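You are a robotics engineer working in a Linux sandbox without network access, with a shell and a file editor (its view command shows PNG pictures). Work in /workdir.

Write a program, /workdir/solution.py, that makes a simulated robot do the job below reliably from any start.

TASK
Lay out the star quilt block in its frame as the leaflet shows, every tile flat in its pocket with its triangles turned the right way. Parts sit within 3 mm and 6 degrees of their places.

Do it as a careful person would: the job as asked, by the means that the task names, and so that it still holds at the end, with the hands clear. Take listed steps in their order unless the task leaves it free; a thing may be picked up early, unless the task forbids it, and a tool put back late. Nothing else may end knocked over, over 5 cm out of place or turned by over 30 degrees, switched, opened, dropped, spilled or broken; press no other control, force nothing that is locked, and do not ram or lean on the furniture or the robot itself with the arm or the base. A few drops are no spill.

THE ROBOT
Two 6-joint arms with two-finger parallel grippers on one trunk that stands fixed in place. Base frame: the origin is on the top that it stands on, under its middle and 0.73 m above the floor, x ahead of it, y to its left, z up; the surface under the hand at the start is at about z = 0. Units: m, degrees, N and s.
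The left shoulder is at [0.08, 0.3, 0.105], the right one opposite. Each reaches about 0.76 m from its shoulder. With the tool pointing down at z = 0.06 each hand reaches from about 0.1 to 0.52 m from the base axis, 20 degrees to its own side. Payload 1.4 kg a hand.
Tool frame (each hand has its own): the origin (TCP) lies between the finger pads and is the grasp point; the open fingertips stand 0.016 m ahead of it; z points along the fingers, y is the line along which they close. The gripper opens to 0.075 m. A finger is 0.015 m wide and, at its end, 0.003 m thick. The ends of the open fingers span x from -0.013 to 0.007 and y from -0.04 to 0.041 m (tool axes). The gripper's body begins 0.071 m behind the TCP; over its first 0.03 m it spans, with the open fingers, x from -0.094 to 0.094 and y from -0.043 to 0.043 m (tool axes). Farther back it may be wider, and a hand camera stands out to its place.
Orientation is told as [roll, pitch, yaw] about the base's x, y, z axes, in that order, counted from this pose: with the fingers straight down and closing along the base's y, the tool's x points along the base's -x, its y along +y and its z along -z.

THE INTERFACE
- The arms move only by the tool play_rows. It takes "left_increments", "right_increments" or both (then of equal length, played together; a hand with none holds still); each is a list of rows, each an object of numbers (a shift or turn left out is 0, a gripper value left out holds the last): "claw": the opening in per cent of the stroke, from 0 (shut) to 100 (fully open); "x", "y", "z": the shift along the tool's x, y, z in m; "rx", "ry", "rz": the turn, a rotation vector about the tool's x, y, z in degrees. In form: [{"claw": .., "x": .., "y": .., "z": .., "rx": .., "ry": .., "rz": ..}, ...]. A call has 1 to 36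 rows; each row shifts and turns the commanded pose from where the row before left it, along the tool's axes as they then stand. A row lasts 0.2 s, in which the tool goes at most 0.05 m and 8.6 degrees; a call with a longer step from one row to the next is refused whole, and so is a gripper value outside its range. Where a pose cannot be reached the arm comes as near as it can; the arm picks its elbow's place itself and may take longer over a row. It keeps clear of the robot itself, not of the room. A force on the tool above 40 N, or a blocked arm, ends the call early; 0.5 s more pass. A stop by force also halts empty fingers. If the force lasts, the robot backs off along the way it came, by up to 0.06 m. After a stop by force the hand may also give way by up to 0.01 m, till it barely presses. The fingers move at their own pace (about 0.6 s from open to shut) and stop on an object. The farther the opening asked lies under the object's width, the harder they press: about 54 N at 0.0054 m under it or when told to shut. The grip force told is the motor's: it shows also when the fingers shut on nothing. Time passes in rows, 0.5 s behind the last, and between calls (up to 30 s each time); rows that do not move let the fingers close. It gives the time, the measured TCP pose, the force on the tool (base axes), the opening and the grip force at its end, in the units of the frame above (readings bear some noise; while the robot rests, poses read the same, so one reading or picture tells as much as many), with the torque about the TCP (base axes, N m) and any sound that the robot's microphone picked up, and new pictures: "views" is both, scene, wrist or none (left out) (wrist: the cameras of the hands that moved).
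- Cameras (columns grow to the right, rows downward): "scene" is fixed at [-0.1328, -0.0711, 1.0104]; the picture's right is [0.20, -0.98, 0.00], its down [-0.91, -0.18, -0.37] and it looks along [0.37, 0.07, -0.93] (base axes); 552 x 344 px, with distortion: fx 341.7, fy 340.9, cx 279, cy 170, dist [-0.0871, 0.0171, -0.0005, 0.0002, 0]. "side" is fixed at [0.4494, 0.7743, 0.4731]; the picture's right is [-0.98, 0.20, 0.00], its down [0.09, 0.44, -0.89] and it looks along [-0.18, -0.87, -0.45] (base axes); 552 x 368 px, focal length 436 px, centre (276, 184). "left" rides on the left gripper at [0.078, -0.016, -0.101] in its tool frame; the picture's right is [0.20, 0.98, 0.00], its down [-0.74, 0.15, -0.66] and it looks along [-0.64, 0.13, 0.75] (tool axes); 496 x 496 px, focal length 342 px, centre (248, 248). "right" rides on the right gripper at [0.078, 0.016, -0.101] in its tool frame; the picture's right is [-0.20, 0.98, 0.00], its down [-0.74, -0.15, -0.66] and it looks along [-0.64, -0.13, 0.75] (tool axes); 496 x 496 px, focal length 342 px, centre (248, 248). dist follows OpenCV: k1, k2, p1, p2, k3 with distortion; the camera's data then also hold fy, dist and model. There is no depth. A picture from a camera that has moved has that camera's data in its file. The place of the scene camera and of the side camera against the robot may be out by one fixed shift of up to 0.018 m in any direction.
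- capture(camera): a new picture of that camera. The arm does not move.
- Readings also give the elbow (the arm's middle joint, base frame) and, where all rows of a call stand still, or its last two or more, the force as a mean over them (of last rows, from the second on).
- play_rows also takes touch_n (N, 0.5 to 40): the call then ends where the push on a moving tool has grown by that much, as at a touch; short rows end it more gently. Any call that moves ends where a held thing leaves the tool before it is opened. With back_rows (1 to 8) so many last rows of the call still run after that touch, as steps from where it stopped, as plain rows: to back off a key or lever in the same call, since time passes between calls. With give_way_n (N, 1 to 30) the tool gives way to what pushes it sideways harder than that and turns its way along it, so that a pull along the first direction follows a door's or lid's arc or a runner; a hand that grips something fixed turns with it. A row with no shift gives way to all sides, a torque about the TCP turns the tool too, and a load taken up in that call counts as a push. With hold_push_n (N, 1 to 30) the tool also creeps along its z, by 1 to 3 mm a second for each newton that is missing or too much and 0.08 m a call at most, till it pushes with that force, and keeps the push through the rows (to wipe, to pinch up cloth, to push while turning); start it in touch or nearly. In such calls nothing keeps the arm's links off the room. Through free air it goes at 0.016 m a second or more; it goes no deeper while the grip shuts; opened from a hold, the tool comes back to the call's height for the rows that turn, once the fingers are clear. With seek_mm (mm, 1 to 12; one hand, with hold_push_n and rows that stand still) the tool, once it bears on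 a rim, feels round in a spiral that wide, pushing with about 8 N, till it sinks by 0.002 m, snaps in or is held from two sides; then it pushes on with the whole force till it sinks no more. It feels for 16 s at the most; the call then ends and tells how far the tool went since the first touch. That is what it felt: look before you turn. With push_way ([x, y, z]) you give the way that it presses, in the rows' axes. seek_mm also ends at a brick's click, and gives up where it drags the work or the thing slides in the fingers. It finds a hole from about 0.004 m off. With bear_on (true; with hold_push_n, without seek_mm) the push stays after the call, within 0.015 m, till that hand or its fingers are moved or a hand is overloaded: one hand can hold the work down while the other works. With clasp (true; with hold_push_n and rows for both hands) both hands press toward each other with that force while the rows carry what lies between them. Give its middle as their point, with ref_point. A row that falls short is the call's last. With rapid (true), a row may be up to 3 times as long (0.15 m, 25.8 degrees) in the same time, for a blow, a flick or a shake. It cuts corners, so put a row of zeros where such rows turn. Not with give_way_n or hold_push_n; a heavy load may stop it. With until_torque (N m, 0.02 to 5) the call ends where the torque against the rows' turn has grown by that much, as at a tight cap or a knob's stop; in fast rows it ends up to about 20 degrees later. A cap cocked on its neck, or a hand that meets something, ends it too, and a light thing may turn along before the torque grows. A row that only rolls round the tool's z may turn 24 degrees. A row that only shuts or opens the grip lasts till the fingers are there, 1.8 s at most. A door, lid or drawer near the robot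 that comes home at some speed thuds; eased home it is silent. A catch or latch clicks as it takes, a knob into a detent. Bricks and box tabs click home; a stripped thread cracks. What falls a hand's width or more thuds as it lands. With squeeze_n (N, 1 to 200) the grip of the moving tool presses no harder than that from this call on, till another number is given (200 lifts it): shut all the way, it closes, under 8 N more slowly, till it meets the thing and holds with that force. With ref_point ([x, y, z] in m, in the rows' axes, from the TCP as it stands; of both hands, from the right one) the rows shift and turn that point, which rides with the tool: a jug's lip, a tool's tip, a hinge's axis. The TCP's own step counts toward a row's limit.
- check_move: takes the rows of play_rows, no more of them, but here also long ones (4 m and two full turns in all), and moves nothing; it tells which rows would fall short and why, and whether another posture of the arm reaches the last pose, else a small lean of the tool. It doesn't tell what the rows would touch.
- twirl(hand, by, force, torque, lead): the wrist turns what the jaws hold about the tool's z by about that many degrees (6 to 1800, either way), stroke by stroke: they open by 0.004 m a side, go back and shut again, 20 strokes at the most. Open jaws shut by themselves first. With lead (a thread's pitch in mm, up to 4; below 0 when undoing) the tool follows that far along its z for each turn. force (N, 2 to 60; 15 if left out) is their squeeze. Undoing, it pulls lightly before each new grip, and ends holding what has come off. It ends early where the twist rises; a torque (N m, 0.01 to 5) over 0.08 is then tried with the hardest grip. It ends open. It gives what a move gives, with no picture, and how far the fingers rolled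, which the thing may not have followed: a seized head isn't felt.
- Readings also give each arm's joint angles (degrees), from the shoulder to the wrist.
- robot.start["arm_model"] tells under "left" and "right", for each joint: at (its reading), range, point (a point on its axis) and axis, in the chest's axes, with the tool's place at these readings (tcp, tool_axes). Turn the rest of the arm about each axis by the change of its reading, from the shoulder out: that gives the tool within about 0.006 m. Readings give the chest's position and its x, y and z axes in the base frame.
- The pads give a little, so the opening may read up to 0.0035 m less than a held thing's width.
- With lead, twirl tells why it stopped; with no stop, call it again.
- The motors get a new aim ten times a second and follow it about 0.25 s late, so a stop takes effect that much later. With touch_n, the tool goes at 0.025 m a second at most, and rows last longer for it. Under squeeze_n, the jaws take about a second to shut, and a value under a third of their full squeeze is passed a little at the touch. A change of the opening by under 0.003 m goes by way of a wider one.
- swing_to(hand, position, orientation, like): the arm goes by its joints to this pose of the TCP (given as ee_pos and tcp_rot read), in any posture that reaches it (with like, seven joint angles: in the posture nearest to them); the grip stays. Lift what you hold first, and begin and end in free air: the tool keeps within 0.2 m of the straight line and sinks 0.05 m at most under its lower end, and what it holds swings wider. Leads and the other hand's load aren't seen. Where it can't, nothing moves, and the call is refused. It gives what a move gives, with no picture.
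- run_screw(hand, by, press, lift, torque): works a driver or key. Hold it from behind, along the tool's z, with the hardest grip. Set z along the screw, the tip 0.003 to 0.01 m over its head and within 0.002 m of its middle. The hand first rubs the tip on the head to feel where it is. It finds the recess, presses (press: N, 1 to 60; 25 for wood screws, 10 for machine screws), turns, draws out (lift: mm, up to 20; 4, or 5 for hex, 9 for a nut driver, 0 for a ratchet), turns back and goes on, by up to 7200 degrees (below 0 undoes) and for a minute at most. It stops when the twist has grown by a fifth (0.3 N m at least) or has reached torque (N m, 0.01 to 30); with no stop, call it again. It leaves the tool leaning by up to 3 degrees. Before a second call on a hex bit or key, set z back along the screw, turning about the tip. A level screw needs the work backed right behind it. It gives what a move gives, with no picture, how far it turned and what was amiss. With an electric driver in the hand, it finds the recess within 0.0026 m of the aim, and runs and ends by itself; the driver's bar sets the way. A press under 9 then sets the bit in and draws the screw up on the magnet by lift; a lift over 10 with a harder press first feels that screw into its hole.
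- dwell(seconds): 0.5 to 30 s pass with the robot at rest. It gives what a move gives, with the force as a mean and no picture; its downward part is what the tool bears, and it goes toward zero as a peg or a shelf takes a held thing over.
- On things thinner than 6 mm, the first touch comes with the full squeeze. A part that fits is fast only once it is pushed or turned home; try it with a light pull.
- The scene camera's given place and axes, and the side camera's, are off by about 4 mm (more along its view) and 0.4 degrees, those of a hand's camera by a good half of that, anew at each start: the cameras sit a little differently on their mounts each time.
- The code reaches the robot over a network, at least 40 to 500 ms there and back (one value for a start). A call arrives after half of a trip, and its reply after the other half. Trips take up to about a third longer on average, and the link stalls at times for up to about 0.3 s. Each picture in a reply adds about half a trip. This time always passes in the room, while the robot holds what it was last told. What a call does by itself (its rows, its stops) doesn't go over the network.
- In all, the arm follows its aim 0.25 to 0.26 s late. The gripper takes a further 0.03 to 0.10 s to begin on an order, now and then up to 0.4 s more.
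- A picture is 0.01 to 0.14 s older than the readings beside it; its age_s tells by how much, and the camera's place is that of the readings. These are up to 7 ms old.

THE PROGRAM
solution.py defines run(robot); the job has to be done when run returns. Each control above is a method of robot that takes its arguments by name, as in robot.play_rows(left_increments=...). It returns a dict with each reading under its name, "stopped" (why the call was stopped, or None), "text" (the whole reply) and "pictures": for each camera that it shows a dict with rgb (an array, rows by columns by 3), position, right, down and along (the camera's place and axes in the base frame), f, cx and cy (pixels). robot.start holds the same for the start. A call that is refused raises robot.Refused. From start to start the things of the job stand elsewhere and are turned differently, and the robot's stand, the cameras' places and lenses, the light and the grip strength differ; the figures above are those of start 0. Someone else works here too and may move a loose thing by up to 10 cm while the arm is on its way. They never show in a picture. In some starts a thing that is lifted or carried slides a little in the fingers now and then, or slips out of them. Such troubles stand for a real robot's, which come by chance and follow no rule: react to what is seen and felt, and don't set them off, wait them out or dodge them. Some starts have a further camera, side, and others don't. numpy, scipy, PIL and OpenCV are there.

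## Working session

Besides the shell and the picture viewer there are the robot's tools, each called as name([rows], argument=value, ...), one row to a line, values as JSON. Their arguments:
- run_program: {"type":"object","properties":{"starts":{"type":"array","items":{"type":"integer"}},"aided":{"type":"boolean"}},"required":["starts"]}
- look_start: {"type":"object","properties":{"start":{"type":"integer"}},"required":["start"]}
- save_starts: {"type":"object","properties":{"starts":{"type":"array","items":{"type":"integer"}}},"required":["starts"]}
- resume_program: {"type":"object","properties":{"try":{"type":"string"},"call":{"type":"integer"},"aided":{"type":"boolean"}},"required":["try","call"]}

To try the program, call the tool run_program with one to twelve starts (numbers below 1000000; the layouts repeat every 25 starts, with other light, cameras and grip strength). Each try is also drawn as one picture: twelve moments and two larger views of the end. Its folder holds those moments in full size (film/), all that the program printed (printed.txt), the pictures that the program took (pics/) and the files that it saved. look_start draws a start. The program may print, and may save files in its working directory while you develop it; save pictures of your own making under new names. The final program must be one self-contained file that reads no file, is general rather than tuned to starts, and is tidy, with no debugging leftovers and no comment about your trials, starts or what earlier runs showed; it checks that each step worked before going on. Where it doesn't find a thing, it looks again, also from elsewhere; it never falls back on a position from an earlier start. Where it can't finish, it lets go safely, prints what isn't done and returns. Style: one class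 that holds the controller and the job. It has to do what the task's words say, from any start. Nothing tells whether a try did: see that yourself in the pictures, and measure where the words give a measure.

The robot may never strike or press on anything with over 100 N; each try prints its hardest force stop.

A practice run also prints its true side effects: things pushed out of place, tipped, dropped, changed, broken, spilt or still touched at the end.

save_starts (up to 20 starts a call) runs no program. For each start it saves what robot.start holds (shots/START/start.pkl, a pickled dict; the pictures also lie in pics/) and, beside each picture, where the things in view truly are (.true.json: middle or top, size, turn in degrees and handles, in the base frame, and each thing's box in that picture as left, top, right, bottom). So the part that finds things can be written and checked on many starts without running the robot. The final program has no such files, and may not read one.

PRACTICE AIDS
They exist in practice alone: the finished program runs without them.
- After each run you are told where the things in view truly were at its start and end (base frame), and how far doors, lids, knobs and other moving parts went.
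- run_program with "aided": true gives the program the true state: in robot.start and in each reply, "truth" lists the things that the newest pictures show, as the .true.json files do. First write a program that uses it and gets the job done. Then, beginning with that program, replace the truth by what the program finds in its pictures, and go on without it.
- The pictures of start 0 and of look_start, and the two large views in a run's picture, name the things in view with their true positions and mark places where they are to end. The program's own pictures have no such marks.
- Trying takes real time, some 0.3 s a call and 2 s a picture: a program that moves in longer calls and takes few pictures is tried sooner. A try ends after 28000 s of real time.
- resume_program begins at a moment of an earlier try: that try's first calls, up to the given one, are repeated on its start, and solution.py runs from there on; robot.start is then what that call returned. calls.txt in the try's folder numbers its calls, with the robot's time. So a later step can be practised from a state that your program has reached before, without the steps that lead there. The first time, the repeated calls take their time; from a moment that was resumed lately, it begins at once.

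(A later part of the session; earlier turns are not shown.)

```bash
cd /workdir && cat src/2arm.py src/3see.py
```

```text
class QuiltBlock:
    """The controller and the job."""

    def __init__(self, robot):
        self.robot = robot
        self.random = np.random.default_rng(0)
        self.arms = [self.new_arm(hand, index) for index, hand in enumerate(HANDS)]
        self.belief = np.zeros(2 * len(ARM_DOUBT) + 3)
        self.doubt = np.diag(np.r_[ARM_DOUBT, ARM_DOUBT, FRAME_DOUBT] ** 2)
        self.bench = self.scene_fix = None
        self.tiles, self.duds = [], []
        self.pockets = [self.new_pocket(row, column) for row in range(4) for column in range(4)]
        self.grasps, self.holds = self.new_grasps(), self.new_holds()
        self.wary, self.mishaps = False, []
        self.note(robot.start)
        for arm in self.arms:
            arm.aim = arm.read
            self.fit_mount(arm, robot.start["pictures"][arm.hand])

    # ------------------------------------------------------------------ arm model

    def new_arm(self, hand, index):
        start = self.robot.start
        model = start["arm_model"][hand]
        chest = pose(Rotation.from_matrix(np.transpose(start["chest axes"])).as_matrix(), start["chest position"])
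        axes = np.array(model["axis"])[JOINTS] @ chest[:3, :3].T
        mirror = np.array([1, SIDE[hand], 1])
        camera = Rotation.from_matrix((CAMERA_AXES * mirror).T * [SIDE[hand], 1, 1]).as_matrix()
        return Record(hand=hand, part=slice(index * len(ARM_DOUBT), (index + 1) * len(ARM_DOUBT)),
                      zero=np.radians(model["at"])[JOINTS], limits=np.radians(model["range"])[JOINTS],
                      points=carry(chest, np.array(model["point"])[JOINTS]),
                      axes=axes / np.linalg.norm(axes, axis=1, keepdims=True),
                      home=chest @ pose(Rotation.from_matrix(np.transpose(model["tool_axes"])).as_matrix(),
                                        model["tcp"]),
                      joints=np.radians(model["at"])[JOINTS], slack=np.zeros(6),
                      bracket=pose(camera, CAMERA_AT * mirror), mount=pose(camera, CAMERA_AT * mirror),
                      mount_support=-1, looks=0, held=None, parked=False)

    def forward(self, arm, joints):
        """Tool poses, Jacobians and joint places for rows of joint angles."""
        chain, axes, points = pose(np.tile(np.eye(3), (len(joints), 1, 1))), [], []
        for axis, point, angle in zip(arm.axes, arm.points, (joints - arm.zero).T):
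            axes.append(chain[:, :3, :3] @ axis)
            points.append(chain[:, :3, :3] @ point + chain[:, :3, 3])
            turn = spin(np.outer(angle, axis))
            chain = chain @ pose(turn, point - turn @ point)
        tools, axes, points = chain @ arm.home, np.stack(axes, 1), np.stack(points, 1)
        jacobians = np.concatenate([np.cross(axes, tools[:, None, :3, 3] - points), axes], 2)
        return tools, jacobians.transpose(0, 2, 1), points

    def error_slopes(self, arm, joints):
        """How each learnt figure moves the true tool away from the read one."""
        tools, jacobians, points = self.forward(arm, joints)
        ends = np.concatenate([points[:, 1:4], tools[:, None, :3, 3]], 1)
        masses = (ends[:, 1:] + ends[:, :-1]) / 2
        loads = [(np.cross(masses[:, k:] - ends[:, k, None], [0, 0, -1]).sum(1) * jacobians[:, 3:, k + 1]).sum(1)
                 for k in range(3)]
        camera = np.concatenate([np.zeros((len(joints), 3, 3)), tools[:, :3, :3]], 1)
        return np.concatenate([jacobians, jacobians[:, :, 1:4] * np.stack(loads, 1)[:, None], camera, jacobians], 2)

    def remembered(self, arm, joints):
        """The share of each learnt figure that still holds at these joint angles."""
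        return np.exp(-np.tile(np.abs(joints - arm.joints), 3) / ARM_MEMORY)

    def errors(self, arm, joints):
        """The steps from read to true tool poses at these joint angles."""
        figures = self.belief[arm.part] * self.remembered(arm, joints)
        return np.einsum("nij,nj->ni", self.error_slopes(arm, joints), figures)

    def tool(self, arm):
        """Where the hand truly is, as far as is known."""
        slopes = self.error_slopes(arm, arm.joints[None])[0]
        return nudged(arm.read, slopes @ self.belief[arm.part] + slopes[:, :6] @ arm.slack)

    def polar(self, arm, T):
        """A tool pose as the wrist's radius and bearing, the height, the roll and the lean."""
        wrist = T[..., :3, :3] @ WRIST + T[..., :3, 3] - arm.points[0]
        bearing, yaw = np.arctan2(wrist[..., 1], wrist[..., 0]), yaw_of(T[..., :3, :3] @ DOWN)
        lean = turn_of(spin(np.multiply.outer(-yaw, [0, 0, 1])) @ T[..., :3, :3] @ DOWN)
        return np.stack([np.hypot(wrist[..., 0], wrist[..., 1]), bearing, T[..., 2, 3],
                         wrap(yaw - bearing), lean[..., 0], lean[..., 1]], -1)

    def from_polar(self, arm, values):
        radius, bearing, height, roll, *lean = values
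        turn = spin([0, 0, bearing + roll]) @ spin([*lean, 0]) @ DOWN
        at = (arm.points[0] - turn @ WRIST)[:2] + radius * np.array([np.cos(bearing), np.sin(bearing)])
        return pose(turn, (*at, height))

    def solve(self, arm, goals):
        """Joint readings that put the hand truly at these poses, and their room to the joint limits."""
        away = self.polar(arm, goals) - self.polar(arm, arm.home)
        joints = np.tile(arm.zero, (len(goals), 1))
        joints[:, 0] += away[:, 1] * np.sign(arm.axes[0, 2])
        joints[:, 5] += away[:, 3] * np.sign(arm.axes[5, 2])
        for _ in range(9):
            tools, jacobians, _ = self.forward(arm, joints)
            miss, across = gap(tools, goals), jacobians.transpose(0, 2, 1)
            damped = np.linalg.solve(across @ jacobians + 1e-5 * np.eye(6), across)
            step = np.einsum("nij,nj->ni", damped, miss)
            joints += step * np.minimum(1, 0.5 / (np.abs(step).max(1, keepdims=True) + 1e-9))
        joints -= np.einsum("nij,nj->ni", damped, self.errors(arm, joints))
        room = np.minimum(joints - arm.limits[:, 0], arm.limits[:, 1] - joints).min(1)
        return joints, np.where(np.abs(miss).max(1) < 0.002, room, -1)

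    # ------------------------------------------------------------------ motion

    def note(self, reply):
        """Take in new readings."""
        self.clock = reply["clock"]
        for arm in self.arms:
            joints = np.radians(reply[arm.hand + "_joint angles"])[JOINTS]
            keep, fresh = np.ones(len(self.belief)), np.zeros(len(self.belief))
            keep[arm.part] = self.remembered(arm, joints)
            fresh[arm.part] = ARM_DOUBT ** 2 * (1 - keep[arm.part] ** 2)
            self.belief, self.doubt = self.belief * keep, self.doubt * np.outer(keep, keep) + np.diag(fresh)
            arm.slack = np.clip(arm.slack - (joints - arm.joints), -BACKLASH, BACKLASH)
            turn = Rotation.from_euler("xyz", reply[arm.hand + "_tcp_rot"], degrees=True).as_matrix()
            arm.joints, arm.read = joints, pose(turn @ DOWN, reply[arm.hand + "_ee_pos"])
            arm.opening, arm.upthrust = reply[arm.hand + "_width"], reply[arm.hand + "_ft_force"][2]

    def rows(self, start, path, pace, twist):
        rows = []
        for goal in path:
            step = inverse(start) @ goal
            turn = turn_of(step)
            count = int(max(np.linalg.norm(step[:3, 3]) / pace, np.linalg.norm(turn) / twist)) + 1
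            for done in range(count):
                values = np.r_[spin(-turn * done / count) @ step[:3, 3], turn / DEG] / count
                rows.append(dict(zip(("x", "y", "z", "rx", "ry", "rz"), values.tolist())))
            start = goal
        return rows

    def play(self, arm, path, pace=0.03, opening=None):
        """Lead the commanded pose along a path. False if the arm was stopped or fell short."""
        rows = self.rows(arm.aim, path, pace, 7.5 * DEG)
        if opening is not None:
            rows[0]["claw"] = 100 * opening / STROKE
        arm.aim, arm.parked = path[-1], False
        for first in range(0, len(rows), 36):
            reply = self.robot.play_rows(**{arm.hand + "_increments": rows[first:first + 36]})
            self.note(reply)
            if reply["stopped"] or "out of reach" in reply["text"]:
                arm.aim = arm.read
                return False
        return True

    def set_grip(self, arm, opening):
        self.note(self.robot.play_rows(**{arm.hand + "_increments": [{"claw": 100 * float(opening) / STROKE}]}))

    def press(self, arm):
        """How far the command lies under the hand."""
        return gap(arm.aim, arm.read)[2]

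    def bears_down(self, arm):
        return self.press(arm) > 0.012 and arm.upthrust > 4

    def shift(self, arm, step, pace=0.01, opening=None):
        return self.play(arm, [nudged(arm.aim, np.asarray(step, float))], pace, opening)

    def misfit(self, arm, goal, level, height, turn):
        """The step to a goal for the fingertips, and its size as a share of the tolerances."""
        tool = self.tool(arm)
        tip = pose(at=(0, 0, FINGERTIP))
        miss = gap(tool @ tip, goal @ tip)
        return gap(tool, goal), max(np.hypot(*miss[:2]) / level, abs(miss[2]) / height, np.abs(miss[3:]).max() / turn)

    def settle(self, arm, goal, level=0.001, height=0.0015, turn=1.0 * DEG, tries=7, opening=None):
        """Bring the hand to a near pose, working off what friction and sag leave. False if it was held up."""
        for _ in range(tries):
            step, size = self.misfit(arm, goal, level, height, turn)
            if size < 1 and opening is None:
                break
            held_up = step[2] < -height and self.bears_down(arm)
            if held_up or not self.shift(arm, step * (1 if size > 4 else 0.7), opening=opening):
                return False
            opening = None
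        return True

    def road(self):
        return HIGH_ROAD if self.wary else LOW_ROAD

    def rise(self, arm, opening=None):
        """Lift the fingertips straight up to the height for travel."""
        for _ in range(3):
            lack = self.road() - carry(self.tool(arm), np.array([0, 0, FINGERTIP]))[2]
            if (lack < 0.005 and not opening) or not self.shift(arm, [0, 0, max(lack, 0), 0, 0, 0], 0.015, opening):
                break
            opening = None

    def route(self, arm, goal, then=()):
        """Commanded poses that swing the hand to a goal clear of the room and the robot, or None.
        The poses in `then` have to be open from there as well."""
        here = self.tool(arm)
        first, last = self.polar(arm, here), self.polar(arm, goal)
        need = min(0.012, self.room_around(arm, np.array([here, goal])).min() - 0.003)
        for low, high in ((0.22, 1.0), (0.25, 0.41), (0.27, 0.37), (0.29, 0.32), (0.26, 0.26)):
            corners = np.array([first, first, last, last])
            corners[1:3, 0] = np.clip(corners[1:3, 0], low, high)
            path = []
            for a, b in zip(corners, corners[1:]):
                turn = max(abs(b - a)[[1, 3, 4, 5]].max(), abs((b - a)[[1, 3]].sum()))
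                count = int(np.ceil(max(abs(b - a)[[0, 2]].max() / 0.03, turn / (14 * DEG))))
                path += [self.from_polar(arm, values) for values in np.linspace(a, b, count + 1)[1:]]
            path = np.array(path[:-1] + [goal] + list(then))
            joints, room = self.solve(arm, path)
            if room.min() < 0.5 * DEG or self.room_around(arm, path[:len(path) - len(then)]).min() < need:
                continue
            aims = [nudged(T, -error) for T, error in zip(path, self.errors(arm, joints))]
            rows = self.rows(arm.aim, aims[::-1][::1 + len(aims) // 37][::-1], 1.0, np.pi)
            if "fall short" not in self.robot.check_move(**{arm.hand + "_increments": rows})["text"]:
                return aims[:len(aims) - len(then)]
        return None

    def swing(self, arm, goal, then=(), opening=None):
        """Rise and go to a pose in free air. There the command lies near the reading, which sets
        the record of it right again after a row that fell short."""
        self.rise(arm)
        path = self.route(arm, goal, then)
        arrived = path is not None and self.play(arm, path, opening=opening)
        arm.aim = nudged(arm.read, np.clip(gap(arm.read, arm.aim), -LAG, LAG))
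        return arrived

    def travel(self, arm, goal, then=(), opening=None):
        """Go to a pose above the work, with the other arm out of the way."""
        for other in self.arms:
            if other is not arm:
                self.park(other)
        return self.swing(arm, goal, then, opening)

    def park(self, arm):
        """Fold the arm up and away to its own side."""
        for bearing in (40, 25, 10, 0):
            goal = self.from_polar(arm, [0.23, SIDE[arm.hand] * bearing * DEG, 0.12, 0, 0, 0])
            if not arm.parked and self.room_around(arm, goal[None])[0] > 0.03:
                arm.parked = self.swing(arm, goal)

    # ------------------------------------------------------------------ pictures

    def view_of(self, picture, eye=None):
        """A picture with its camera model and the colour maps that the fits use."""
        if eye is None:
            axes = np.transpose([picture["right"], picture["down"], picture["along"]])
            eye = pose(Rotation.from_matrix(axes).as_matrix(), picture["position"])
        rgb = cv2.GaussianBlur(picture["rgb"].astype(np.float32), (0, 0), 0.7)
        log = np.log(rgb + 8)
        red, blue = log[..., 0] - log[..., 1], log[..., 2] - log[..., 1]
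        colours = {"gold": ramp(-blue - 0.5 * np.abs(red), 0.53, 0.73) * ramp(red, -0.05, 0.05),
                   "green": ramp(np.minimum(-red, -blue), 0.16, 0.30),
                   "blue": ramp((blue - red) / 2, 0.15, 0.30)}
        free = np.zeros(rgb.shape[:2], np.float32)
        free[2:BODY_ROW, 2:-2], free[-2:] = 1, 0
        return Record(rgb=rgb, light=log.max(2), pale=log[..., 2], colours=colours, free=free, eye=eye, jaws=None,
                      focus=np.array([picture["f"], picture.get("fy", picture["f"])]),
                      centre=np.array([picture["cx"], picture["cy"]]),
                      dist=np.array(picture.get("dist", np.zeros(5)), float))

    def project(self, view, points):
        local = (points - view.eye[:3, 3]) @ view.eye[:3, :3]
        xy = local[..., :2] / np.maximum(local[..., 2:], 1e-3)
        if view.dist.any():
            k1, k2, p1, p2, k3 = view.dist
            x, y = xy[..., 0], xy[..., 1]
            r = np.minimum(x * x + y * y, 1.5)
            xy = xy * (1 + r * (k1 + r * (k2 + r * k3)))[..., None] + np.stack(
                [2 * p1 * x * y + p2 * (r + 2 * x * x), p1 * (r + 2 * y * y) + 2 * p2 * x * y], -1)
        return xy * view.focus + view.centre

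    def ground(self, view, uv, height):
        """Where the ray through a pixel meets the level plane at this height."""
        matrix = np.array([[view.focus[0], 0, view.centre[0]], [0, view.focus[1], view.centre[1]], [0, 0, 1]])
        xy = cv2.undistortPoints(np.array([[uv]], float), matrix, view.dist)[0, 0]
< truncated lines 273-331 >
...ue(marks[marks[:, 13] >= 0, 13]):
            members = marks[:, 13] == group
            if (members & clear.all(1)).any():
                tint[members] = np.median(rise[members & clear.all(1)], axis=0)
        tint /= np.linalg.norm(tint, axis=1, keepdims=True) + 1e-9
        change = (profile[:, 2:] - profile[:, :-2]) * (clear[:, 2:] & clear[:, :-2])[..., None]
        slope = (change * tint[:, None]).sum(2)
        if reach <= 2:
            slope = np.maximum(slope, marks[:, 14:] * np.linalg.norm(change, axis=2))
        steps = steps[1:-1]
        rows = np.arange(len(marks))
        peak = 1 + (slope * (1 - 0.35 * (steps / (reach + 1)) ** 2))[:, 1:-1].argmax(1)
        before, top, after = (slope[rows, peak + k] for k in (-1, 0, 1))
        offset = steps[peak] + 0.25 * np.clip((after - before) / (2 * top - before - after + 1e-6), -2, 2)
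        contrast = top / (profile[rows, peak + 1].mean(1) + 20)
        seen = clear[:, np.abs(np.r_[-99, steps, 99]) <= 1.5].all(1)
        weight = marks[:, 12] * ramp(contrast, 0.02, 0.08) * seen * (top >= np.maximum(before, after))
        return uv + offset[:, None] * normal, normal, weight, marks[:, 12] * seen

    def align(self, view, prior, cov, marks_at, reaches, pivot=None, first=None):
        """Fit a pose to the picture's edges. The prior has this covariance about the pivot."""
        pivot = prior[:3, 3] if pivot is None else pivot
        step = np.zeros(6) if first is None else gap(pose(at=pivot), first @ inverse(prior) @ pose(at=pivot))
        trust = total = np.linalg.inv(cov)
        support = seen = 0.0
        for reach in reaches:
            T = nudged(prior, step, pivot)
            marks = marks_at(T)
            if len(marks) < 6:
                break
            target, normal, weight, visible = self.seek_edges(view, T, marks, reach)
            for scale in np.array([0.8, 0.5, 0.35, 0.35]) * reach:
                points = carry(nudged(prior, step, pivot), marks[:, :3])
                uv = self.project(view, points)
                miss = ((uv - target) * normal).sum(1)
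                pull = np.stack([((self.project(view, points + 1e-5 * axis) - uv) * normal).sum(1) * 1e5
                                 for axis in np.eye(3)], 1)
                slope = np.hstack([pull, np.cross(points - pivot - step[:3], pull)])
                share = weight / (1 + (miss / scale) ** 2) ** 2 / max(0.5 * reach - 0.5, 0.5) ** 2
                total = slope.T @ (slope * share[:, None]) + trust
                step = step - np.linalg.solve(total, slope.T @ (share * miss) + trust @ step)
            support, seen = (weight * (np.abs(miss) < 1.3)).sum(), visible.sum()
        return Record(pose=nudged(prior, step, pivot), step=step, cov=np.linalg.inv(total),
                      support=support, share=support / max(seen, 1e-6), lacking=seen - support,
                      strain=step @ trust @ step)

    def finger_marks(self, opening):
        marks = []
        for side in (1, -1):
            outline = (FINGER + [0, opening / 2, 0]) * [1, side, 1]
            outward = np.array([[0, 1, 0], [0, 1, 0], [0, 0, 1], [0, -1, 0.3], [0, -1, 0]]) * [1, side, 1]
            for a, b, count, out in zip(outline, outline[1:], (8, 10, 2, 4, 12), outward):
                points = np.linspace(a, b, count + 2)[1:-1]
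                marks.append(self.marks(points, (b - a) / np.linalg.norm(b - a), out, (1, 1, 1)))
        return np.vstack(marks)

    def fit_mount(self, arm, picture):
        """Find where the camera sits on the hand from the fingers' outline; keep the best finding."""
        view, marks = self.view_of(picture, arm.bracket), self.finger_marks(arm.opening)
        fit = self.align(view, np.eye(4), spread(2.5, 0.2), lambda T: marks, (12, 8, 5, 3, 2, 2),
                         pivot=arm.bracket[:3, 3])
        if fit.support > arm.mount_support:
            arm.mount, arm.mount_support = inverse(fit.pose) @ arm.bracket, fit.support
            view.eye = arm.mount
            self.mask_gripper(view, np.eye(4), arm.opening)
            arm.window = view

    # ------------------------------------------------------------------ tiles

    def face_labels(self, colour, eye, up, least):
        """What each face shows to cameras at these places (tile axes). Thin faces count as unseen,
        and the felt of the flanks and the back shows its colour only where it faces up."""
        way = eye[..., None, :] - FACE_NORMALS * HALF
        facing = (way * FACE_NORMALS).sum(-1) / np.linalg.norm(way, axis=-1)
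        labels = np.where(up @ FACE_NORMALS.T > 0.6, PRINT, FLANK)
        labels[..., :2] = PRINT, PRINT if colour == "green" else CREAM
        return np.where(facing * 2 * HALF[2] > least, labels, OUTSIDE)

    def tile_scores(self, view, colour, turns, places, blur):
        """How well tiles at these poses match the picture, judged `blur` metres either side of each edge."""
        maps = np.dstack([view.colours[colour], view.light, view.pale, view.free])
        uv = self.project(view, np.einsum("mij,kj->mki", turns, np.vstack([CORNERS, SPOTS])) + places[:, None])
        eye = np.einsum("mji,mj->mi", turns, view.eye[:3, 3] - places)
        labels = self.face_labels(colour, eye, turns[:, 2], 0.7 * blur)
        left, right = labels[:, EDGES[:, 2], None], labels[:, EDGES[:, 3], None]
        start, way = uv[:, EDGES[:, 0]], uv[:, EDGES[:, 1]] - uv[:, EDGES[:, 0]]
        length = np.linalg.norm(way, axis=-1, keepdims=True) + 1e-6
        width = np.maximum(blur * view.focus[0] / np.linalg.norm(eye, axis=1), 1.0)
        across = (way[..., ::-1] * [1, -1] / length * width[:, None, None])[:, :, None]
        line = start[:, :, None] + np.linspace(0.14, 0.86, 5)[:, None] * way[:, :, None]
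        across = across * np.where(left > right, 1, -1)[..., None]
        inner, outer = np.maximum(left, right), np.minimum(left, right)
        a, b = sample(maps, line + across), sample(maps, line - across)
        dye, shade = a[..., 0] - b[..., 0], a[..., 1] - b[..., 1]
        own = np.where(inner == PRINT, a[..., 0], 1 - a[..., 0])
        score = np.select([outer == FLANK, inner == PRINT, inner == CREAM],
                          [own * ramp(shade, 0, 0.3), dye, own * ramp(np.abs(a[..., 2] - b[..., 2]), -0.03, 0.25)],
                          np.maximum(dye, ramp(-shade, 0, 0.3)))
        weight = length * (left != right) * np.array([0, 0.4, 0.7, 1])[inner]
        seen = a[..., 3] * b[..., 3]
        total = 5 * weight.sum((1, 2)) + 1e-6
        edges = (weight * (seen * score + (1 - seen) * 0.45)).sum((1, 2)) / total
        spots = sample(maps, uv[:, 8:])
        inside, tried = spots[..., 0].copy(), np.repeat(labels > FLANK, 4, 1)
        if colour != "green":
            inside[:, 4:8] = 1 - np.maximum(inside[:, 4:8], ramp(
                spots[:, :4, 1].mean(1, keepdims=True) - spots[:, 4:8, 1], 0.0, 0.25))
        inside = (tried * (spots[..., 3] * inside + (1 - spots[..., 3]) * 0.7)).sum(1) / (tried.sum(1) + 1e-6)
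        return 0.7 * edges + 0.3 * (2 * inside - 1), (weight * seen).sum((1, 2)) / total

    def search_tile(self, view, colour, prior, cov, count=500, rounds=7):
        """An annealed random search for a tile's pose around a prior."""
        root, trust = np.linalg.cholesky(cov), np.linalg.inv(cov)
        pixel = np.linalg.norm(prior[:3, 3] - view.eye[:3, 3]) / view.focus[0]
        wide = min(np.sqrt(max(cov[0, 0], cov[1, 1])) * 0.5, 0.005)
        steps = self.random.standard_normal((3 * count, 6)) @ root.T
        steps[0] = 0
        for blur in np.geomspace(max(wide, 1.5 * pixel), max(0.0009, pixel), rounds):
            turns = spin(steps[:, 3:] * [1, 1, 0]) @ spin(steps[:, 3:] * [0, 0, 1]) @ prior[:3, :3]
            scores, seen = self.tile_scores(view, colour, turns, prior[:3, 3] + steps[:, :3], blur)
            best = np.argsort(0.004 * ((steps @ trust) * steps).sum(1) - scores)[:count // 16]
            top = best[0]
            found = Record(pose=pose(turns[top], prior[:3, 3] + steps[top, :3]), score=scores[top], seen=seen[top])
            limit = np.minimum(np.sqrt(np.diag(cov)) * 0.5, 0.45 * blur * np.array([1, 1, 1, 50, 50, 40]))
            noise = self.random.standard_normal((count, 6)) * limit
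            sight = prior[:3, 3] - view.eye[:3, 3]
            noise[:, :3] += noise[:, 2:3] * np.r_[sight[:2] / min(sight[2], -0.05), 0]
            noise[:len(best)] = 0
            steps = steps[np.resize(best, count)] + noise
        return found

    def tile_marks(self, view, colour, T, others=(), count=14):
        labels = self.face_labels(colour, carry(inverse(T), view.eye[:3, 3]), T[2, :3], 0.0006)
        marks = [np.zeros((0, 15))]
        for index, (a, b, left, right) in enumerate(EDGES):
            inner, outer = sorted((labels[left], labels[right]), reverse=True)
            if inner == outer:
                continue
            points = np.linspace(CORNERS[a], CORNERS[b], (count // 2 if index >= 9 else count) + 2)[1:-1]
            along = (CORNERS[b] - CORNERS[a]) / np.linalg.norm(CORNERS[b] - CORNERS[a])
            outward = np.cross(along, FACE_NORMALS[left] if labels[left] == inner else -FACE_NORMALS[right])
            known = outer == FLANK or (inner, outer) == (PRINT, OUTSIDE)
            marks.append(self.marks(points, along, outward, FADE[colour] if inner == PRINT else (-1, -1, -1),
                                    0.3 if inner == FLANK else 0.7, -1 if known else index, 0.7))
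        marks = np.vstack(marks)
        if view.jaws is not None:
            into = inverse(view.jaws) @ T
            points, outward = carry(into, marks[:, :3]), marks[:, 6:9] @ into[1, :3]
            pressed = (np.abs(outward) > 0.9) & (points[:, 0] < FINGER[:, 0].max()) & (marks[:, 2] > 0.009)
            marks[pressed, :3] -= PAD_GIVE * marks[pressed, 6:9]
        return marks[~self.shaded(view, carry(T, marks[:, :3]), others)]

    def fit_tile(self, view, colour, prior, cov, others=()):
        """A tile's pose in a hand camera's picture, with a score from 0 to 1."""
        found = self.search_tile(view, colour, prior, cov)
        centre = nudged(prior, np.r_[0, 0, 0, 0, 0, yaw_of(found.pose @ inverse(prior))])
        return self.refine_tile(view, colour, centre, cov, others, found.pose)

    def fit_fallen(self, view, colour, place, others):
        """A tile's pose when it may lean, lie on top of others, stand on a flank or lie on its face."""
        guesses = [(np.eye(3), 18, height, 0.01) for height in (0.024, 0.035, 0.046)]
        guesses += [(spin([np.pi, 0, 0]), 15, height, 0.01) for height in (0.022, 0.04)]
        guesses += [(spin([np.pi / 2, 0, 0]) @ spin([0, 0, k * np.pi / 2]), 5, 0.036, 0.02) for k in range(4)]
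        sight, fits = place - view.eye[:3, 3], []
        for turn, tilt, height, half in guesses:
            top = place + sight * (height + half - place[2]) / sight[2]
            found = self.search_tile(view, colour, pose(turn, top - [0, 0, half]),
                                     spread([12, 12, 7], [tilt, tilt, 150]), count=800, rounds=9)
            fit = self.refine_tile(view, colour, found.pose, spread([4, 4, 6], 8), others)
            unsteady = wrap(tilt_of(fit.pose), np.pi / 2) / (45 * DEG)
            fit.merit -= 0.1 * (tilt_of(fit.pose) > 50 * DEG) + 0.15 * unsteady ** 2
            fits.append(fit)
        return max(fits, key=lambda fit: fit.merit)

    def print_side(self, view, T):
        """A green tile's pose, turned over if the dots of its print show that it lies the other way up."""
        eye = carry(inverse(T), view.eye[:3, 3])
        run = np.linspace(-0.017, 0.017, 35)
        face = np.stack(np.broadcast_arrays(run[:, None], run, np.sign(eye[2]) * HALF[2]), -1)
        uv = self.project(view, carry(T, face))
        light, clear = sample(view.light, uv), sample(view.free, uv) > 0.99
        if np.linalg.norm(eye) > 0.23 or abs(eye[2]) < 0.3 * np.linalg.norm(eye) or clear.mean() < 0.7:
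            return T
        dotted = np.percentile((light - cv2.blur(light, (9, 9)))[clear], 96) > 0.11
        return T if dotted == (eye[2] > 0) else T @ pose(spin([np.pi, 0, 0]))

    def refine_tile(self, view, colour, prior, cov, others=(), first=None):
        fit = self.align(view, prior, cov, lambda T: self.tile_marks(view, colour, T, others),
                         (4, 3, 2, 2), first=first)
        pixel = np.linalg.norm(fit.pose[:3, 3] - view.eye[:3, 3]) / view.focus[0]
        scores, seen = self.tile_scores(view, colour, fit.pose[None, :3, :3], fit.pose[None, :3, 3],
                                        max(0.0012, 2 * pixel))
        fit.score, fit.seen = scores[0], seen[0]
        fit.merit = fit.score + fit.share
        fit.good = fit.score > 0.55 and fit.share > 0.6 and fit.merit > 1.25 and fit.seen > 0.65
        return fit

    # ------------------------------------------------------------------ frame

    def bar_marks(self, view, T):
        """The edges of the white bars that the camera can see."""
        eye = carry(inverse(T), view.eye[:3, 3])
        run = np.add.outer(np.arange(4) - 1.5, np.linspace(-0.36, 0.36, 6)).ravel() * PITCH
        marks = []
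        for axis in (0, 1):
            across, along = np.eye(3)[axis], np.eye(3)[1 - axis]
            for side in (1, -1):
                for middle in (-PITCH, 0, PITCH):
                    half, height = max(BAR, key=lambda c: (side * (middle - eye[axis]) + c[0]) / (eye[2] - c[1]))
                    points = np.outer(run, along) + (middle + side * half) * across + [0, 0, height]
                    marks.append(self.marks(points, along, side * across, (-0.3, -0.5, -1)))
        return np.vstack(marks)

    def find_frame(self, view):
        """The frame's pose in a picture from the scene camera, with a score from 0 to 1."""
        step = 0.003
        image, x, y = self.from_above(view, view.pale, (0.3, 0), (0.27, 0.54), step, BAR[0][1])
        image = np.clip(image - cv2.GaussianBlur(image, (0, 0), 5), -0.25, 0.25)
        grid = np.stack(np.meshgrid(*[np.arange(-38, 39) * step] * 2, [0], indexing="ij"), -1)[:, :, 0]
        best = Record(score=-1)
        for yaw in np.arange(-42, 45, 3) * DEG:
            local = np.abs(grid @ spin([0, 0, yaw]))[..., :2]
            off = np.minimum(local, np.abs(local - PITCH)).min(-1)
            template = np.exp(-(off / 0.005) ** 2) * (local.max(-1) < 2 * PITCH)
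            scores = cv2.matchTemplate(image, template.astype(np.float32), cv2.TM_CCOEFF_NORMED)
            row, column = np.unravel_index(scores.argmax(), scores.shape)
            if scores[row, column] > best.score:
                best = Record(score=scores[row, column], pose=flat(x[row + 38], y[column + 38], 0, yaw))
        best.pose = self.align(view, best.pose, spread([3, 3, 0.01], [0.01, 0.01, 2]),
                               lambda T: self.bar_marks(view, T), (2, 2, 2)).pose
        return best
```

```bash
cd /workdir && cat src/4world.py src/5plan.py
```

```text
    # ------------------------------------------------------------------ what is where

    def new_pocket(self, row, column):
        colour, corner = PATTERN[row][column].split()
        return Record(colour=colour, row=row, column=column, trouble=np.zeros((2, 4, len(STYLES))),
                      seat=flat((1.5 - row) * PITCH, (1.5 - column) * PITCH, SEAT, QUARTERS[corner] * np.pi / 2))

    def new_tile(self, colour, T):
        tile = Record(colour=colour, pose=T, rough=True, pocket=None, seat=None, misses=0, play=0.0, weight=0.0,
                      trouble=np.zeros((2, 4, len(STYLES))), snags=np.zeros((2, 4, len(HOLDS))))
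        self.tiles.append(tile)
        return tile

    def forget(self, tile):
        self.tiles = [other for other in self.tiles if other is not tile]

    def knows(self, tile):
        return any(other is tile for other in self.tiles)

    def frame(self):
        return flat(self.belief[-3], self.belief[-2], 0, self.belief[-1])

    def open_pockets(self, colour):
        return [pocket for pocket in self.pockets
                if pocket.colour == colour and not any(tile.pocket is pocket for tile in self.tiles)]

    def loose(self, colour=None):
        return [tile for tile in self.tiles if tile.pocket is None and colour in (None, tile.colour)]

    def lacking(self, colour):
        """How many tiles of this colour are neither placed nor known to lie somewhere."""
        held = [arm for arm in self.arms if arm.held and arm.held.colour == colour]
        return len(self.open_pockets(colour)) - len(self.loose(colour)) - len(held)

    def over_frame(self, place, margin):
        return np.abs(carry(inverse(self.frame()), place)[:2]).max() < FRAME_BOX[0] + margin

    def strays(self):
        """The loose tiles that lie on the frame or on others, or don't lie flat; the highest first."""
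        strays = [tile for tile in self.loose() if tilt_of(tile.pose) > STEEP
                  or self.over_frame(tile.pose[:3, 3], 0.012)
                  or any(tile.pose[2, 3] > other.pose[2, 3] + 0.014 for other in self.blockers(tile.pose, tile))]
        return sorted(strays, key=lambda tile: -tile.pose[2, 3])

    def update_tile(self, view, tile, fit):
        """Record a tile's measured pose, and whether that is its place in the block."""
        T = self.print_side(view, fit.pose) if tile.colour == "green" and self.wary else fit.pose
        if apart(tile.pose, T) > 0.015:
            tile.trouble[:] = tile.snags[:] = 0
        tile.pose = flat(*T[:3, 3], yaw_of(T)) if tilt_of(T) < 3.5 * DEG else T
        tile.rough, tile.misses, tile.pocket = False, 0, None
        for pocket in self.open_pockets(tile.colour):
            off = inverse(self.frame() @ pocket.seat) @ T
            turn = wrap(yaw_of(off), np.pi / 2 if tile.colour == "green" else 2 * np.pi)
            if view.located and np.abs(off[:3, 3]).max() < 0.008 and abs(turn) < 5 * DEG and tilt_of(off) < 4 * DEG:
                self.test_seat(view, tile, pocket)

    def lies_at(self, view, colour, seat, boxes):
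        """A tile's small offset from a seat, or None if it does not lie flat there. A picture tells
        distance poorly, so the fit is first slid along the line of sight to the seat's height."""
        snug = self.refine_tile(view, colour, seat, spread([0.4, 0.4, 0.15], [0.1, 0.1, 0.7]), boxes)
        free = self.refine_tile(view, colour, snug.pose, spread([2, 2, 3], 3), boxes)
        sight = free.pose[:3, 3] - view.eye[:3, 3]
        slide = (seat[2, 3] - free.pose[2, 3]) / sight[2]
        off = inverse(seat) @ nudged(free.pose, np.r_[slide * sight, 0, 0, 0])
        flat_in = abs(slide) < 0.025 and tilt_of(off) < 3.3 * DEG and np.abs(off[:2, 3]).max() < 0.002
        if flat_in and snug.score > 0.5 and max(snug.share, free.share) > 0.68:
            off = inverse(seat) @ snug.pose
            return np.clip(np.r_[off[:2, 3], yaw_of(off)], -PLAY, PLAY)
        return None

    def test_seat(self, view, tile, pocket):
        """Count the tile as placed if it lies flat in this pocket, and average its play there."""
        seat = self.frame() @ pocket.seat
        play = self.lies_at(view, tile.colour, seat, self.boxes_near(seat, tile))
        if play is not None:
            weight = (0.15 / np.linalg.norm(seat[:3, 3] - view.eye[:3, 3])) ** 4
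            tile.play = (tile.play * tile.weight + play * weight) / (tile.weight + weight)
            tile.weight = min(tile.weight + weight, 1.0)
            tile.pocket, tile.seat = pocket, pocket.seat @ flat(*tile.play[:2], 0, tile.play[2])
            tile.pose, tile.misses = self.frame() @ tile.seat, 0
        return play is not None

    def boxes_near(self, T, skip=None):
        """What may hide a part of a tile at this pose."""
        near = [tile for tile in self.tiles if tile is not skip
                and 0.02 < np.hypot(apart(tile.pose, T), 1.3 * (tile.pose[2, 3] - T[2, 3])) < 0.1]
        return [(self.frame(), FRAME_BOX)] + [(tile.pose, HALF) for tile in near]

    def behind_leaflet(self, view, place):
        eye, place = carry(inverse(self.bench), np.array([view.eye[:3, 3], place]))
        before, after = (point[0] - LEAFLET_FOOT - LEAFLET_SLOPE * point[2] for point in (eye, place))
        return after > 0 > before and abs((eye + (place - eye) * before / (before - after))[1]) < LEAFLET_HALF + 0.005

    def patches(self, view, colour):
        """Places where this colour shows and no known tile accounts for it, the largest first."""
        mask = ((view.colours[colour] > 0.5) & (view.free > 0.5)).astype(np.uint8)
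        near = view.eye[2, 3] < 0.6
        if near:
            mask = cv2.morphologyEx(mask, cv2.MORPH_OPEN, np.ones((5, 5), np.uint8))
        for _ in range(12):
            for tile in self.tiles:
                if tile.colour == colour:
                    self.blot(view, mask, tile.pose, 0.008 if tile.rough else 0.005)
            count, _, stats, centres = cv2.connectedComponentsWithStats(mask, connectivity=4)
            found = []
            for index in range(1, count):
                place = self.ground(view, centres[index] + 0.5, 0.043)
                if not self.over_frame(place, 0):
                    place = self.ground(view, centres[index] + 0.5, 0.027)
                distance = np.linalg.norm(place - view.eye[:3, 3])
                area = stats[index, cv2.CC_STAT_AREA] * (distance / view.focus[0]) ** 2
                reach = min(np.hypot(*(place - arm.points[0])[:2]) for arm in self.arms)
                if (area > 2.2e-4 and reach < 0.56 and place[0] > 0.04 and (distance < 0.34 or not near)
                        and not self.behind_leaflet(view, place)):
                    found.append((area, tuple(place)))
            if not found:
                return
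            place = raised(flat(*max(found)[1], 0), -0.008)
            yield place
            self.blot(view, mask, place, 0)

    def add_rough(self, colour, T):
        """Remember a likely tile, unless the place is taken or has proved empty."""
        taken = any(apart(tile.pose, T) < 0.035 for tile in self.tiles)
        if not taken and not any(dud == colour and apart(place, T) < 0.02 for dud, place in self.duds):
            self.new_tile(colour, T)

    def survey(self, picture):
        """Add the tiles that a picture from the scene camera shows."""
        view = self.view_of(picture)
        view.eye = self.scene_fix @ view.eye
        for colour in COLOURS:
            for place in self.patches(view, colour):
                found = self.search_tile(view, colour, place, spread([9, 9, 0.1], [0.1, 0.1, 150]))
                if found.score > 0.4:
                    self.add_rough(colour, found.pose)

    def frame_marks(self, view, frame):
        """The visible edges of the bars and of the placed tiles' tops, in the frame's axes."""
        bars = self.bar_marks(view, frame)
        near = [tile for tile in self.tiles if apart(tile.pose, frame) < 0.2]
        marks = [bars[~self.shaded(view, carry(frame, bars[:, :3]), [(tile.pose, HALF) for tile in near])]]
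        for index, tile in enumerate(near):
            if tile.pocket:
                own = self.tile_marks(view, tile.colour, tile.pose, count=6)
                own = own[own[:, 2] > HALF[2] - 1e-4]
                own[:, :9] = (own[:, :9].reshape(-1, 3) @ tile.seat[:3, :3].T).reshape(-1, 9)
                own[:, :3] += tile.seat[:3, 3]
                own[own[:, 13] >= 0, 13] += len(EDGES) * index
                marks.append(own)
        marks = np.vstack(marks)
        uv = self.project(view, carry(frame, marks[:, :3]))
        return marks[(np.abs(uv - view.centre) < 2 * view.centre).all(1)]

    def match_frame(self, view, cov, pivot):
        """Fit the frame to a hand camera's picture. When unsure, try many starts and whole-pocket shifts."""
        frame = self.frame()
        marks = self.frame_marks(view, frame)

        def fit(first, reaches):
            return self.align(view, frame, cov, lambda T: marks, reaches, pivot, first)

        def merit(found):
            return found.support - 0.7 * found.lacking - found.strain

        if max(cov[0, 0], cov[1, 1]) < 0.003 ** 2:
            return max((fit(frame, (5, 3, 2, 2)), fit(frame, (12, 7, 4, 2, 2))), key=merit)
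        starts = self.random.multivariate_normal(np.zeros(6), cov, 12) * np.linspace(0, 1, 12)[:, None]
        best = max((fit(nudged(frame, step, pivot), (22, 14, 8, 4, 2, 2)) for step in starts), key=merit)
        for _ in range(2):
            best = max((fit(best.pose @ flat(x, y, 0, 0), (8, 4, 2, 2))
                        for x in (0, -PITCH, PITCH) for y in (0, -PITCH, PITCH)), key=merit)
        return best

    def locate(self, arm, view):
        """Learn the hand's true pose and the frame's from a picture. False if the frame does not show."""
        pivot = self.tool(arm)[:3, 3]
        slopes = np.zeros((6, len(self.belief)))
        slopes[:, arm.part] = -self.error_slopes(arm, arm.joints[None])[0]
        slopes[:2, -3:-1] = np.eye(2)
        slopes[:, -1] = *np.cross([0, 0, 1], pivot - self.frame()[:3, 3]), 0, 0, 1
        pushed = np.diag(np.r_[np.zeros(len(self.belief) - 3), FRAME_DOUBT ** 2])
        for doubt in (self.doubt, self.doubt + pushed):
            cov = slopes @ doubt @ slopes.T + spread(0.3, 0.05)
            fit = self.match_frame(view, cov, pivot)
            if fit.support + fit.lacking < (15 if cov[0, 0] + cov[1, 1] < 0.003 ** 2 else 40):
                return False
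            if fit.share > 0.55 and fit.strain < 40:
                gain = doubt @ slopes.T @ np.linalg.inv(cov)
                self.belief = self.belief + gain @ fit.step
                self.doubt = doubt - gain @ (cov - fit.cov) @ gain.T
                view.eye = self.tool(arm) @ arm.mount
                for tile in self.tiles:
                    if tile.pocket:
                        tile.pose = self.frame() @ tile.seat
                return True
        return False

    def in_sight(self, view, tile):
        top = carry(tile.pose, CORNERS)[np.argsort(heights(tile.pose))[4:]]
        points = np.vstack([top + share * (top.mean(0) - top) for share in (0, 0.4, 0.8)])
        clear = sample(view.free, self.project(view, points)) > 0.99
        clear &= ~self.shaded(view, points, self.boxes_near(tile.pose, tile))
        near = np.linalg.norm(tile.pose[:3, 3] - view.eye[:3, 3]) < (0.23 if tile.pocket else 0.3)
        return near and clear[:4].sum() >= 3 and clear[4:].all() and (view.located or not tile.pocket)

    def second_thought(self, view, colour, T, fit, boxes):
        """After a mishap, a poor fit near this pose gives way to a clearly better one in any attitude."""
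        around = self.project(view, T[:3, 3] + SQUARE * [0.016, 0.016, 0.005])
        if self.wary and (fit.share < 0.8 or not fit.good) and (sample(view.free, around) > 0.99).all():
            fallen = self.fit_fallen(view, colour, T[:3, 3] + [0, 0, 0.008], boxes)
            if fallen.good and apart(fallen.pose, T) < 0.04 and (fallen.merit > fit.merit + 0.1 or not fit.good):
                return fallen
        return fit

    def recheck(self, view, tile):
        """Measure a known tile again; forget it if it is no longer there."""
        if tile.pocket and self.test_seat(view, tile, tile.pocket):
            return True
        boxes = self.boxes_near(tile.pose, tile)
        fit = None if tile.rough else self.refine_tile(view, tile.colour, tile.pose, spread([2, 2, 3], 4), boxes)
        if fit is None or fit.share < 0.8 or not fit.good:
            wide = self.fit_tile(view, tile.colour, tile.pose, spread([10, 10, 6], [7, 7, 150]), boxes)
            fit = wide if fit is None or wide.merit > fit.merit + 0.1 else fit
        fit = self.second_thought(view, tile.colour, tile.pose, fit, boxes)
        if fit.good:
            self.update_tile(view, tile, fit)
        elif fit.score < 0.3 or tile.misses >= 2:
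            self.forget(tile)
        else:
            tile.misses += 1
        return fit.good

    def refresh(self, view):
        """Bring the list of tiles up to date with a hand camera's picture; gives those that were measured."""
        measured = [tile for tile in self.tiles if self.in_sight(view, tile) and self.recheck(view, tile)]
        for colour in COLOURS:
            for place in self.patches(view, colour):
                boxes = self.boxes_near(place)
                fit = self.fit_tile(view, colour, raised(place, 0.003), spread([12, 12, 9], [8, 8, 150]), boxes)
                fit = self.second_thought(view, colour, place, fit, boxes)
                if fit.good:
                    same = [tile for tile in self.loose(colour) if apart(tile.pose, fit.pose) < 0.03]
                    measured.append(same[0] if same else self.new_tile(colour, fit.pose))
                    self.update_tile(view, measured[-1], fit)
                elif self.lacking(colour) > 0 and fit.score > 0.3:
                    self.add_rough(colour, place)
        for tile in measured:
            for other in self.loose():
                if (np.linalg.norm(gap(tile.pose, other.pose)[:3] * [1, 1, 2.5]) < 0.035
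                        and not any(other is seen for seen in measured)):
                    self.forget(other)
        return measured

    def fit_held(self, arm, view):
        """Measure how the tile sits between the fingers."""
        held, tool = arm.held, self.tool(arm)
        axes, boxes = np.kron(np.eye(2), tool[:3, :3]), self.boxes_near(tool)
        last = tool @ held.grip
        centred = tool @ pose(held.grip[:3, :3], held.grip[:3, 3] * [1, 0, 1])
        view.jaws = tool
        fit = self.refine_tile(view, held.colour, centred, axes @ spread([2, 0.6, 2], [1, 3, 1]) @ axes.T, boxes, last)
        for cov in (spread([2.5, 0.7, 2.5], [1.5, 3, 2]), spread([8, 1, 6], [7, 15, 10])):
            if fit.share < 0.75:
                wide = self.fit_tile(view, held.colour, centred, axes @ cov @ axes.T, boxes)
                fit = wide if wide.merit > fit.merit + 0.05 else fit
        view.jaws, held.sure = None, fit.score > 0.35 and fit.share > 0.6
        if held.sure:
            held.grip = inverse(tool) @ fit.pose
        self.blot(view, view.free, tool @ held.grip, 0.0015)

    def look(self, arm):
        """Take a picture with a hand's camera and learn all that it shows."""
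        picture = self.robot.capture(camera=arm.hand)["pictures"][arm.hand]
        if arm.looks < 6 and arm.opening > STROKE - 0.003:
            self.fit_mount(arm, picture)
        tool = self.tool(arm)
        view = self.view_of(picture, tool @ arm.mount)
        if arm.held:
            self.fit_held(arm, view)
        self.mask_gripper(view, tool, arm.opening)
        view.located = self.locate(arm, view)
        arm.looks += view.located
        view.measured = self.refresh(view) if arm.looks and self.scene_fix is not None else []
        return view
    # ------------------------------------------------------------------ planning

    def new_grasps(self):
        """Tool poses in a tile's axes, by quarter turn and style."""
        return np.array([[flat(0, 0, 0.006 * abs(np.sin(lean * DEG)) + 0.001, (90 * quarter + skew) * DEG)
                          @ pose(DOWN) @ pose(spin([0, lean * DEG, 0]), (-aside, 0, 0)) @ pose(at=(0, 0, -FINGERTIP))
                          for lean, aside, skew, _ in STYLES] for quarter in range(4)])

    def new_holds(self):
        """Tool poses all round a tile, in its axes, by quarter turn and hold."""
        return np.array([[flat(0, 0, 0.001, quarter * np.pi / 2) @ pose(DOWN, (along, 0, 0))
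                          @ pose(spin([0, lean, 0])) @ pose(at=(0, 0, -FINGERTIP - back))
                          for lean, along, back in HOLDS] for quarter in range(4)])

    def grasps_at(self, T):
        """All grasps of a tile at this pose. The cramped styles take no account of its tilt."""
        return np.where(CRAMPED[:, None, None], flat(*T[:3, 3], yaw_of(T)), T) @ self.grasps

    def aloft(self, tools):
        return raised(tools, self.road() - tools[..., 2, 3] - FINGERTIP * tools[..., 2, 2])

    def hull(self, opening):
        half = np.vstack([FINGER_HULL + [0, opening / 2, 0], BODY_HULL])
        return np.vstack([half, half * [1, -1, 1]])

    def room_around(self, arm, tools):
        """The hand's distance from the leaflet, the walls and the mast at each of these poses."""
        bearing = self.polar(arm, tools)[:, 1, None] + np.array([-25, 0, 25]) * DEG
        motor = carry(tools, WRIST[None] + [0, 0, -0.135]) + 0.095 * np.stack(
            [np.cos(bearing), np.sin(bearing), 0 * bearing], -1)
        points = np.concatenate([carry(tools, self.hull(STROKE)), motor], 1)
        room = np.linalg.norm(points[..., :2] - MAST, axis=-1) - 0.025
        if self.bench is not None:
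            x, y, z = np.moveaxis(carry(inverse(self.bench), points), -1, 0)
            front = (LEAFLET_FOOT + LEAFLET_SLOPE * z - x) / np.hypot(1, LEAFLET_SLOPE)
            leaflet = np.max([front, np.abs(y) - LEAFLET_HALF, z - LEAFLET_TOP], 0)
            room = np.min([room, leaflet, BACK_WALL - x, y - SIDE_WALL], 0)
        return room.min(1)

    def finger_room(self, tools, opening, skip=None):
        """The hand's distance from the table, the board, the frame and the other tiles."""
        points = carry(tools, self.hull(opening))
        boxes = [(self.bench, BOARD_BOX), (self.frame(), FRAME_BOX)]
        boxes += [(tile.pose, HALF + 0.002 * tile.rough) for tile in self.tiles
                  if tile is not skip and apart(tools, tile.pose).min() < 0.16]
        return np.min([points[..., 2]] + [above_box(carry(inverse(T), points), half) for T, half in boxes], 0).min(1)

    def reach_costs(self, arm, tools):
        """How awkward it is for an arm to take these poses and to lift from them."""
        costs = np.full(len(tools), NEVER)
        polar = self.polar(arm, tools)
        likely = (polar[:, 0] < 0.58) & (np.abs(polar[:, 3]) < 130 * DEG)
        if likely.any():
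            both = np.concatenate([tools[likely], self.aloft(tools[likely])])
            joints = self.solve(arm, both)[1].reshape(2, -1).min(0)
            room = self.room_around(arm, both).reshape(2, -1).min(0)
            costs[likely] = (1.5 * ramp(-joints, -10 * DEG, -2 * DEG) + ramp(-room, -0.03, -0.01)
                             + 2 * ramp(-polar[likely, 0], -0.2, -0.12) + NEVER * ((joints < 2 * DEG) | (room < 0.006)))
        return costs

    def crowding(self, tools, skip=None):
        """The cost of what stands near the fingers at these poses."""
        tight, wide = (self.finger_room(tools, opening, skip) for opening in (0.049, 0.057))
        return ramp(-wide, -0.002, 0.002) + 12 * ramp(-tight, -0.0005, 0.004) + NEVER * (tight < -0.008)

    def grasp_costs(self, places, skips):
        """Costs by arm, place, quarter turn and style of holding a tile at these poses."""
        tools = np.array([self.grasps_at(T).reshape(-1, 4, 4) for T in places])
        crowding = np.array([self.crowding(some, skip) for some, skip in zip(tools, skips)])
        costs = np.array([self.reach_costs(arm, tools.reshape(-1, 4, 4)) for arm in self.arms]) + crowding.ravel()
        return costs.reshape(2, len(places), 4, len(STYLES)) + np.array(STYLES)[:, 3]

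    def blockers(self, T, skip=None, room=0.046):
        return [tile for tile in self.loose() if tile is not skip and apart(tile.pose, T) < room]

    def spots(self, room=0.066):
        """Free, flat places where a tile can be put down to be gripped anew."""
        spots = [flat(x, side * y, BOARD_BOX[2] + HALF[2], 0)
                 for x in (-0.08, -0.04, 0, 0.04, 0.08) for y in (0.165, 0.205, 0.245, 0.285) for side in (1, -1)]
        spots += [flat(-0.17, y, HALF[2], 0) for y in np.arange(-0.28, 0.29, 0.04)]
        spots = [self.bench @ spot for spot in spots]
        return [spot for spot in spots if not self.blockers(spot, room=room) and not self.over_frame(spot[:3, 3], 0.04)]

    def legs(self, first, second, turns):
        """The cheapest single carry between two sets of places, for each of these quarter turns on the way:
        its cost and its (arm, quarter, style), by first place, second place and turn."""
        both = np.stack([first[:, :, None] + np.roll(second, -turn, 2)[:, None] for turn in turns], 3)
        both = np.moveaxis(both, 0, 3)
        flat_costs = both.reshape(both.shape[:3] + (-1,))
        return flat_costs.min(3), np.stack(np.unravel_index(flat_costs.argmin(3), both.shape[3:]), -1)

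    def pick_costs(self, tiles):
        costs = self.grasp_costs([tile.pose for tile in tiles], tiles)
        costs += np.stack([tile.trouble + 0.3 * tile.rough + tile.misses for tile in tiles], 1)
        return costs + 0.2 * np.array([arm.parked for arm in self.arms])[:, None, None, None]

    def new_move(self, tile, choice, place, turn, pocket=None):
        arm, quarter, style = choice
        return Record(tile=tile, arm=self.arms[arm], choice=tuple(choice), trouble=tile.trouble,
                      hold=self.grasps[quarter, style], level=CRAMPED[style], skew=STYLES[style][2] != 0,
                      pocket=pocket, turn=turn, place=place @ flat(0, 0, 0, turn * np.pi / 2))

    def clear_away(self, tile):
        """A move that takes a stray tile to a free spot, by a hold that lets it be turned onto its back."""
        tools = (tile.pose @ self.holds).reshape(-1, 4, 4)
        lean, along, back = np.tile(HOLDS, (4, 1)).T
        slant = tilt_of(tools @ pose(DOWN))
        usable = slant < 46 * DEG
        costs = np.full((2, len(tools)), NEVER)
        costs[:, usable] = [self.reach_costs(arm, tools[usable]) for arm in self.arms]
        costs[:, usable] += self.crowding(tools[usable], tile)
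        left_over = np.maximum(np.abs(lean) - 30 * DEG, 0)
        costs += (slant / (35 * DEG)) ** 2 + left_over / (12 * DEG) + 40 * np.abs(along) + 150 * back
        costs = costs.reshape(tile.snags.shape) + tile.snags
        choice = np.unravel_index(costs.argmin(), costs.shape)
        if costs[choice] >= NEVER:
            return None
        return Record(tile=tile, arm=self.arms[choice[0]], choice=choice, trouble=tile.snags,
                      hold=self.holds[choice[1:]], level=False, skew=False, pocket=None, place=None)

    def choose(self, colour):
        """The next carry: strays first; else share the tiles out among the pockets, and begin with the easiest."""
        strays = self.strays()
        self.wary |= bool(strays)
        for tile in strays:
            move = self.clear_away(tile) if tile.snags.sum() < 5 * NEVER else None
            if move:
                return move
        tiles = [tile for tile in self.loose(colour) if tilt_of(tile.pose) < STEEP]
        pockets = [pocket for pocket in self.open_pockets(colour) if not self.blockers(self.frame() @ pocket.seat)]
        if not tiles or not pockets:
            return None
        picking = self.pick_costs(tiles)
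        placing = self.grasp_costs([self.frame() @ pocket.seat for pocket in pockets], [None] * len(pockets))
        placing += np.stack([pocket.trouble for pocket in pockets], 1) + NEVER * CRAMPED
        turns = range(4) if colour == "green" else [0]
        direct, direct_choice = self.legs(picking, placing, turns)
        costs, spots = direct.min(2), self.spots()
        pairs = linear_sum_assignment(costs)
        if costs[pairs].max() > REGRIP and spots:
            resting = self.grasp_costs(spots, [None] * len(spots))
            out, out_choice = self.legs(picking, resting, range(4))
            onward = np.stack([self.legs(np.roll(resting, -turn, 2), placing, turns)[0].min(2) for turn in range(4)], 1)
            detours = out[..., None] + onward + REGRIP
            costs = np.minimum(costs, detours.min((1, 2)))
            pairs = linear_sum_assignment(costs)
        tile, pocket = np.transpose(pairs)[np.argmin(costs[pairs])]
        if costs[tile, pocket] >= NEVER:
            return None
        if costs[tile, pocket] == direct[tile, pocket].min():
            turn = direct[tile, pocket].argmin()
            return self.new_move(tiles[tile], direct_choice[tile, pocket, turn], pockets[pocket].seat, turn,
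                                 pockets[pocket])
        spot, turn = np.unravel_index(detours[tile, :, :, pocket].argmin(), detours.shape[1:3])
        return self.new_move(tiles[tile], out_choice[tile, spot, turn], spots[spot], turn)

    def restings(self, grip, spots):
        """Tool poses, turned and leant in many ways, at which a tile in this grip just touches these spots."""
        tools = pose(np.array([spin([0, 0, yaw * DEG]) @ DOWN @ spin([0, lean * DEG, 0])
                               for yaw in range(0, 360, 45) for lean in range(-40, 41, 10)]))
        tools[:, :2, 3] -= (tools @ grip)[:, :2, 3]
        tools = raised(tools, -HALF[2] - heights(tools @ grip).min(1))
        return np.array([spot @ tools for spot in spots]).reshape(-1, 4, 4)

    def vantages(self, arm, points, rolls):
        """Poses from which the hand's camera sees these points, the best first."""
        bearing = np.arctan2(*(points.mean(0) - arm.points[0])[1::-1])
        tools = np.array([self.from_polar(arm, [radius, bearing + aside * DEG, height, roll * DEG, 0, 0])
                          for radius in np.arange(0.22, 0.49, 0.04) for aside in range(-24, 25, 8)
                          for height in self.road() + np.array([0.017, 0.047]) for roll in rolls])
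        local = np.array([carry(inverse(T), points) for T in tools])
        near = ramp(-np.linalg.norm(local - arm.mount[:3, 3], axis=-1), -0.4, -0.25)
        seen = (sample(arm.window.free, self.project(arm.window, local)) * near).mean(1)
        seen *= (self.solve(arm, tools)[1] > 6 * DEG) & (self.room_around(arm, tools) > 0.03)
        return [tools[index] for index in np.argsort(-seen)[:4] if seen[index] > 0.1]
```

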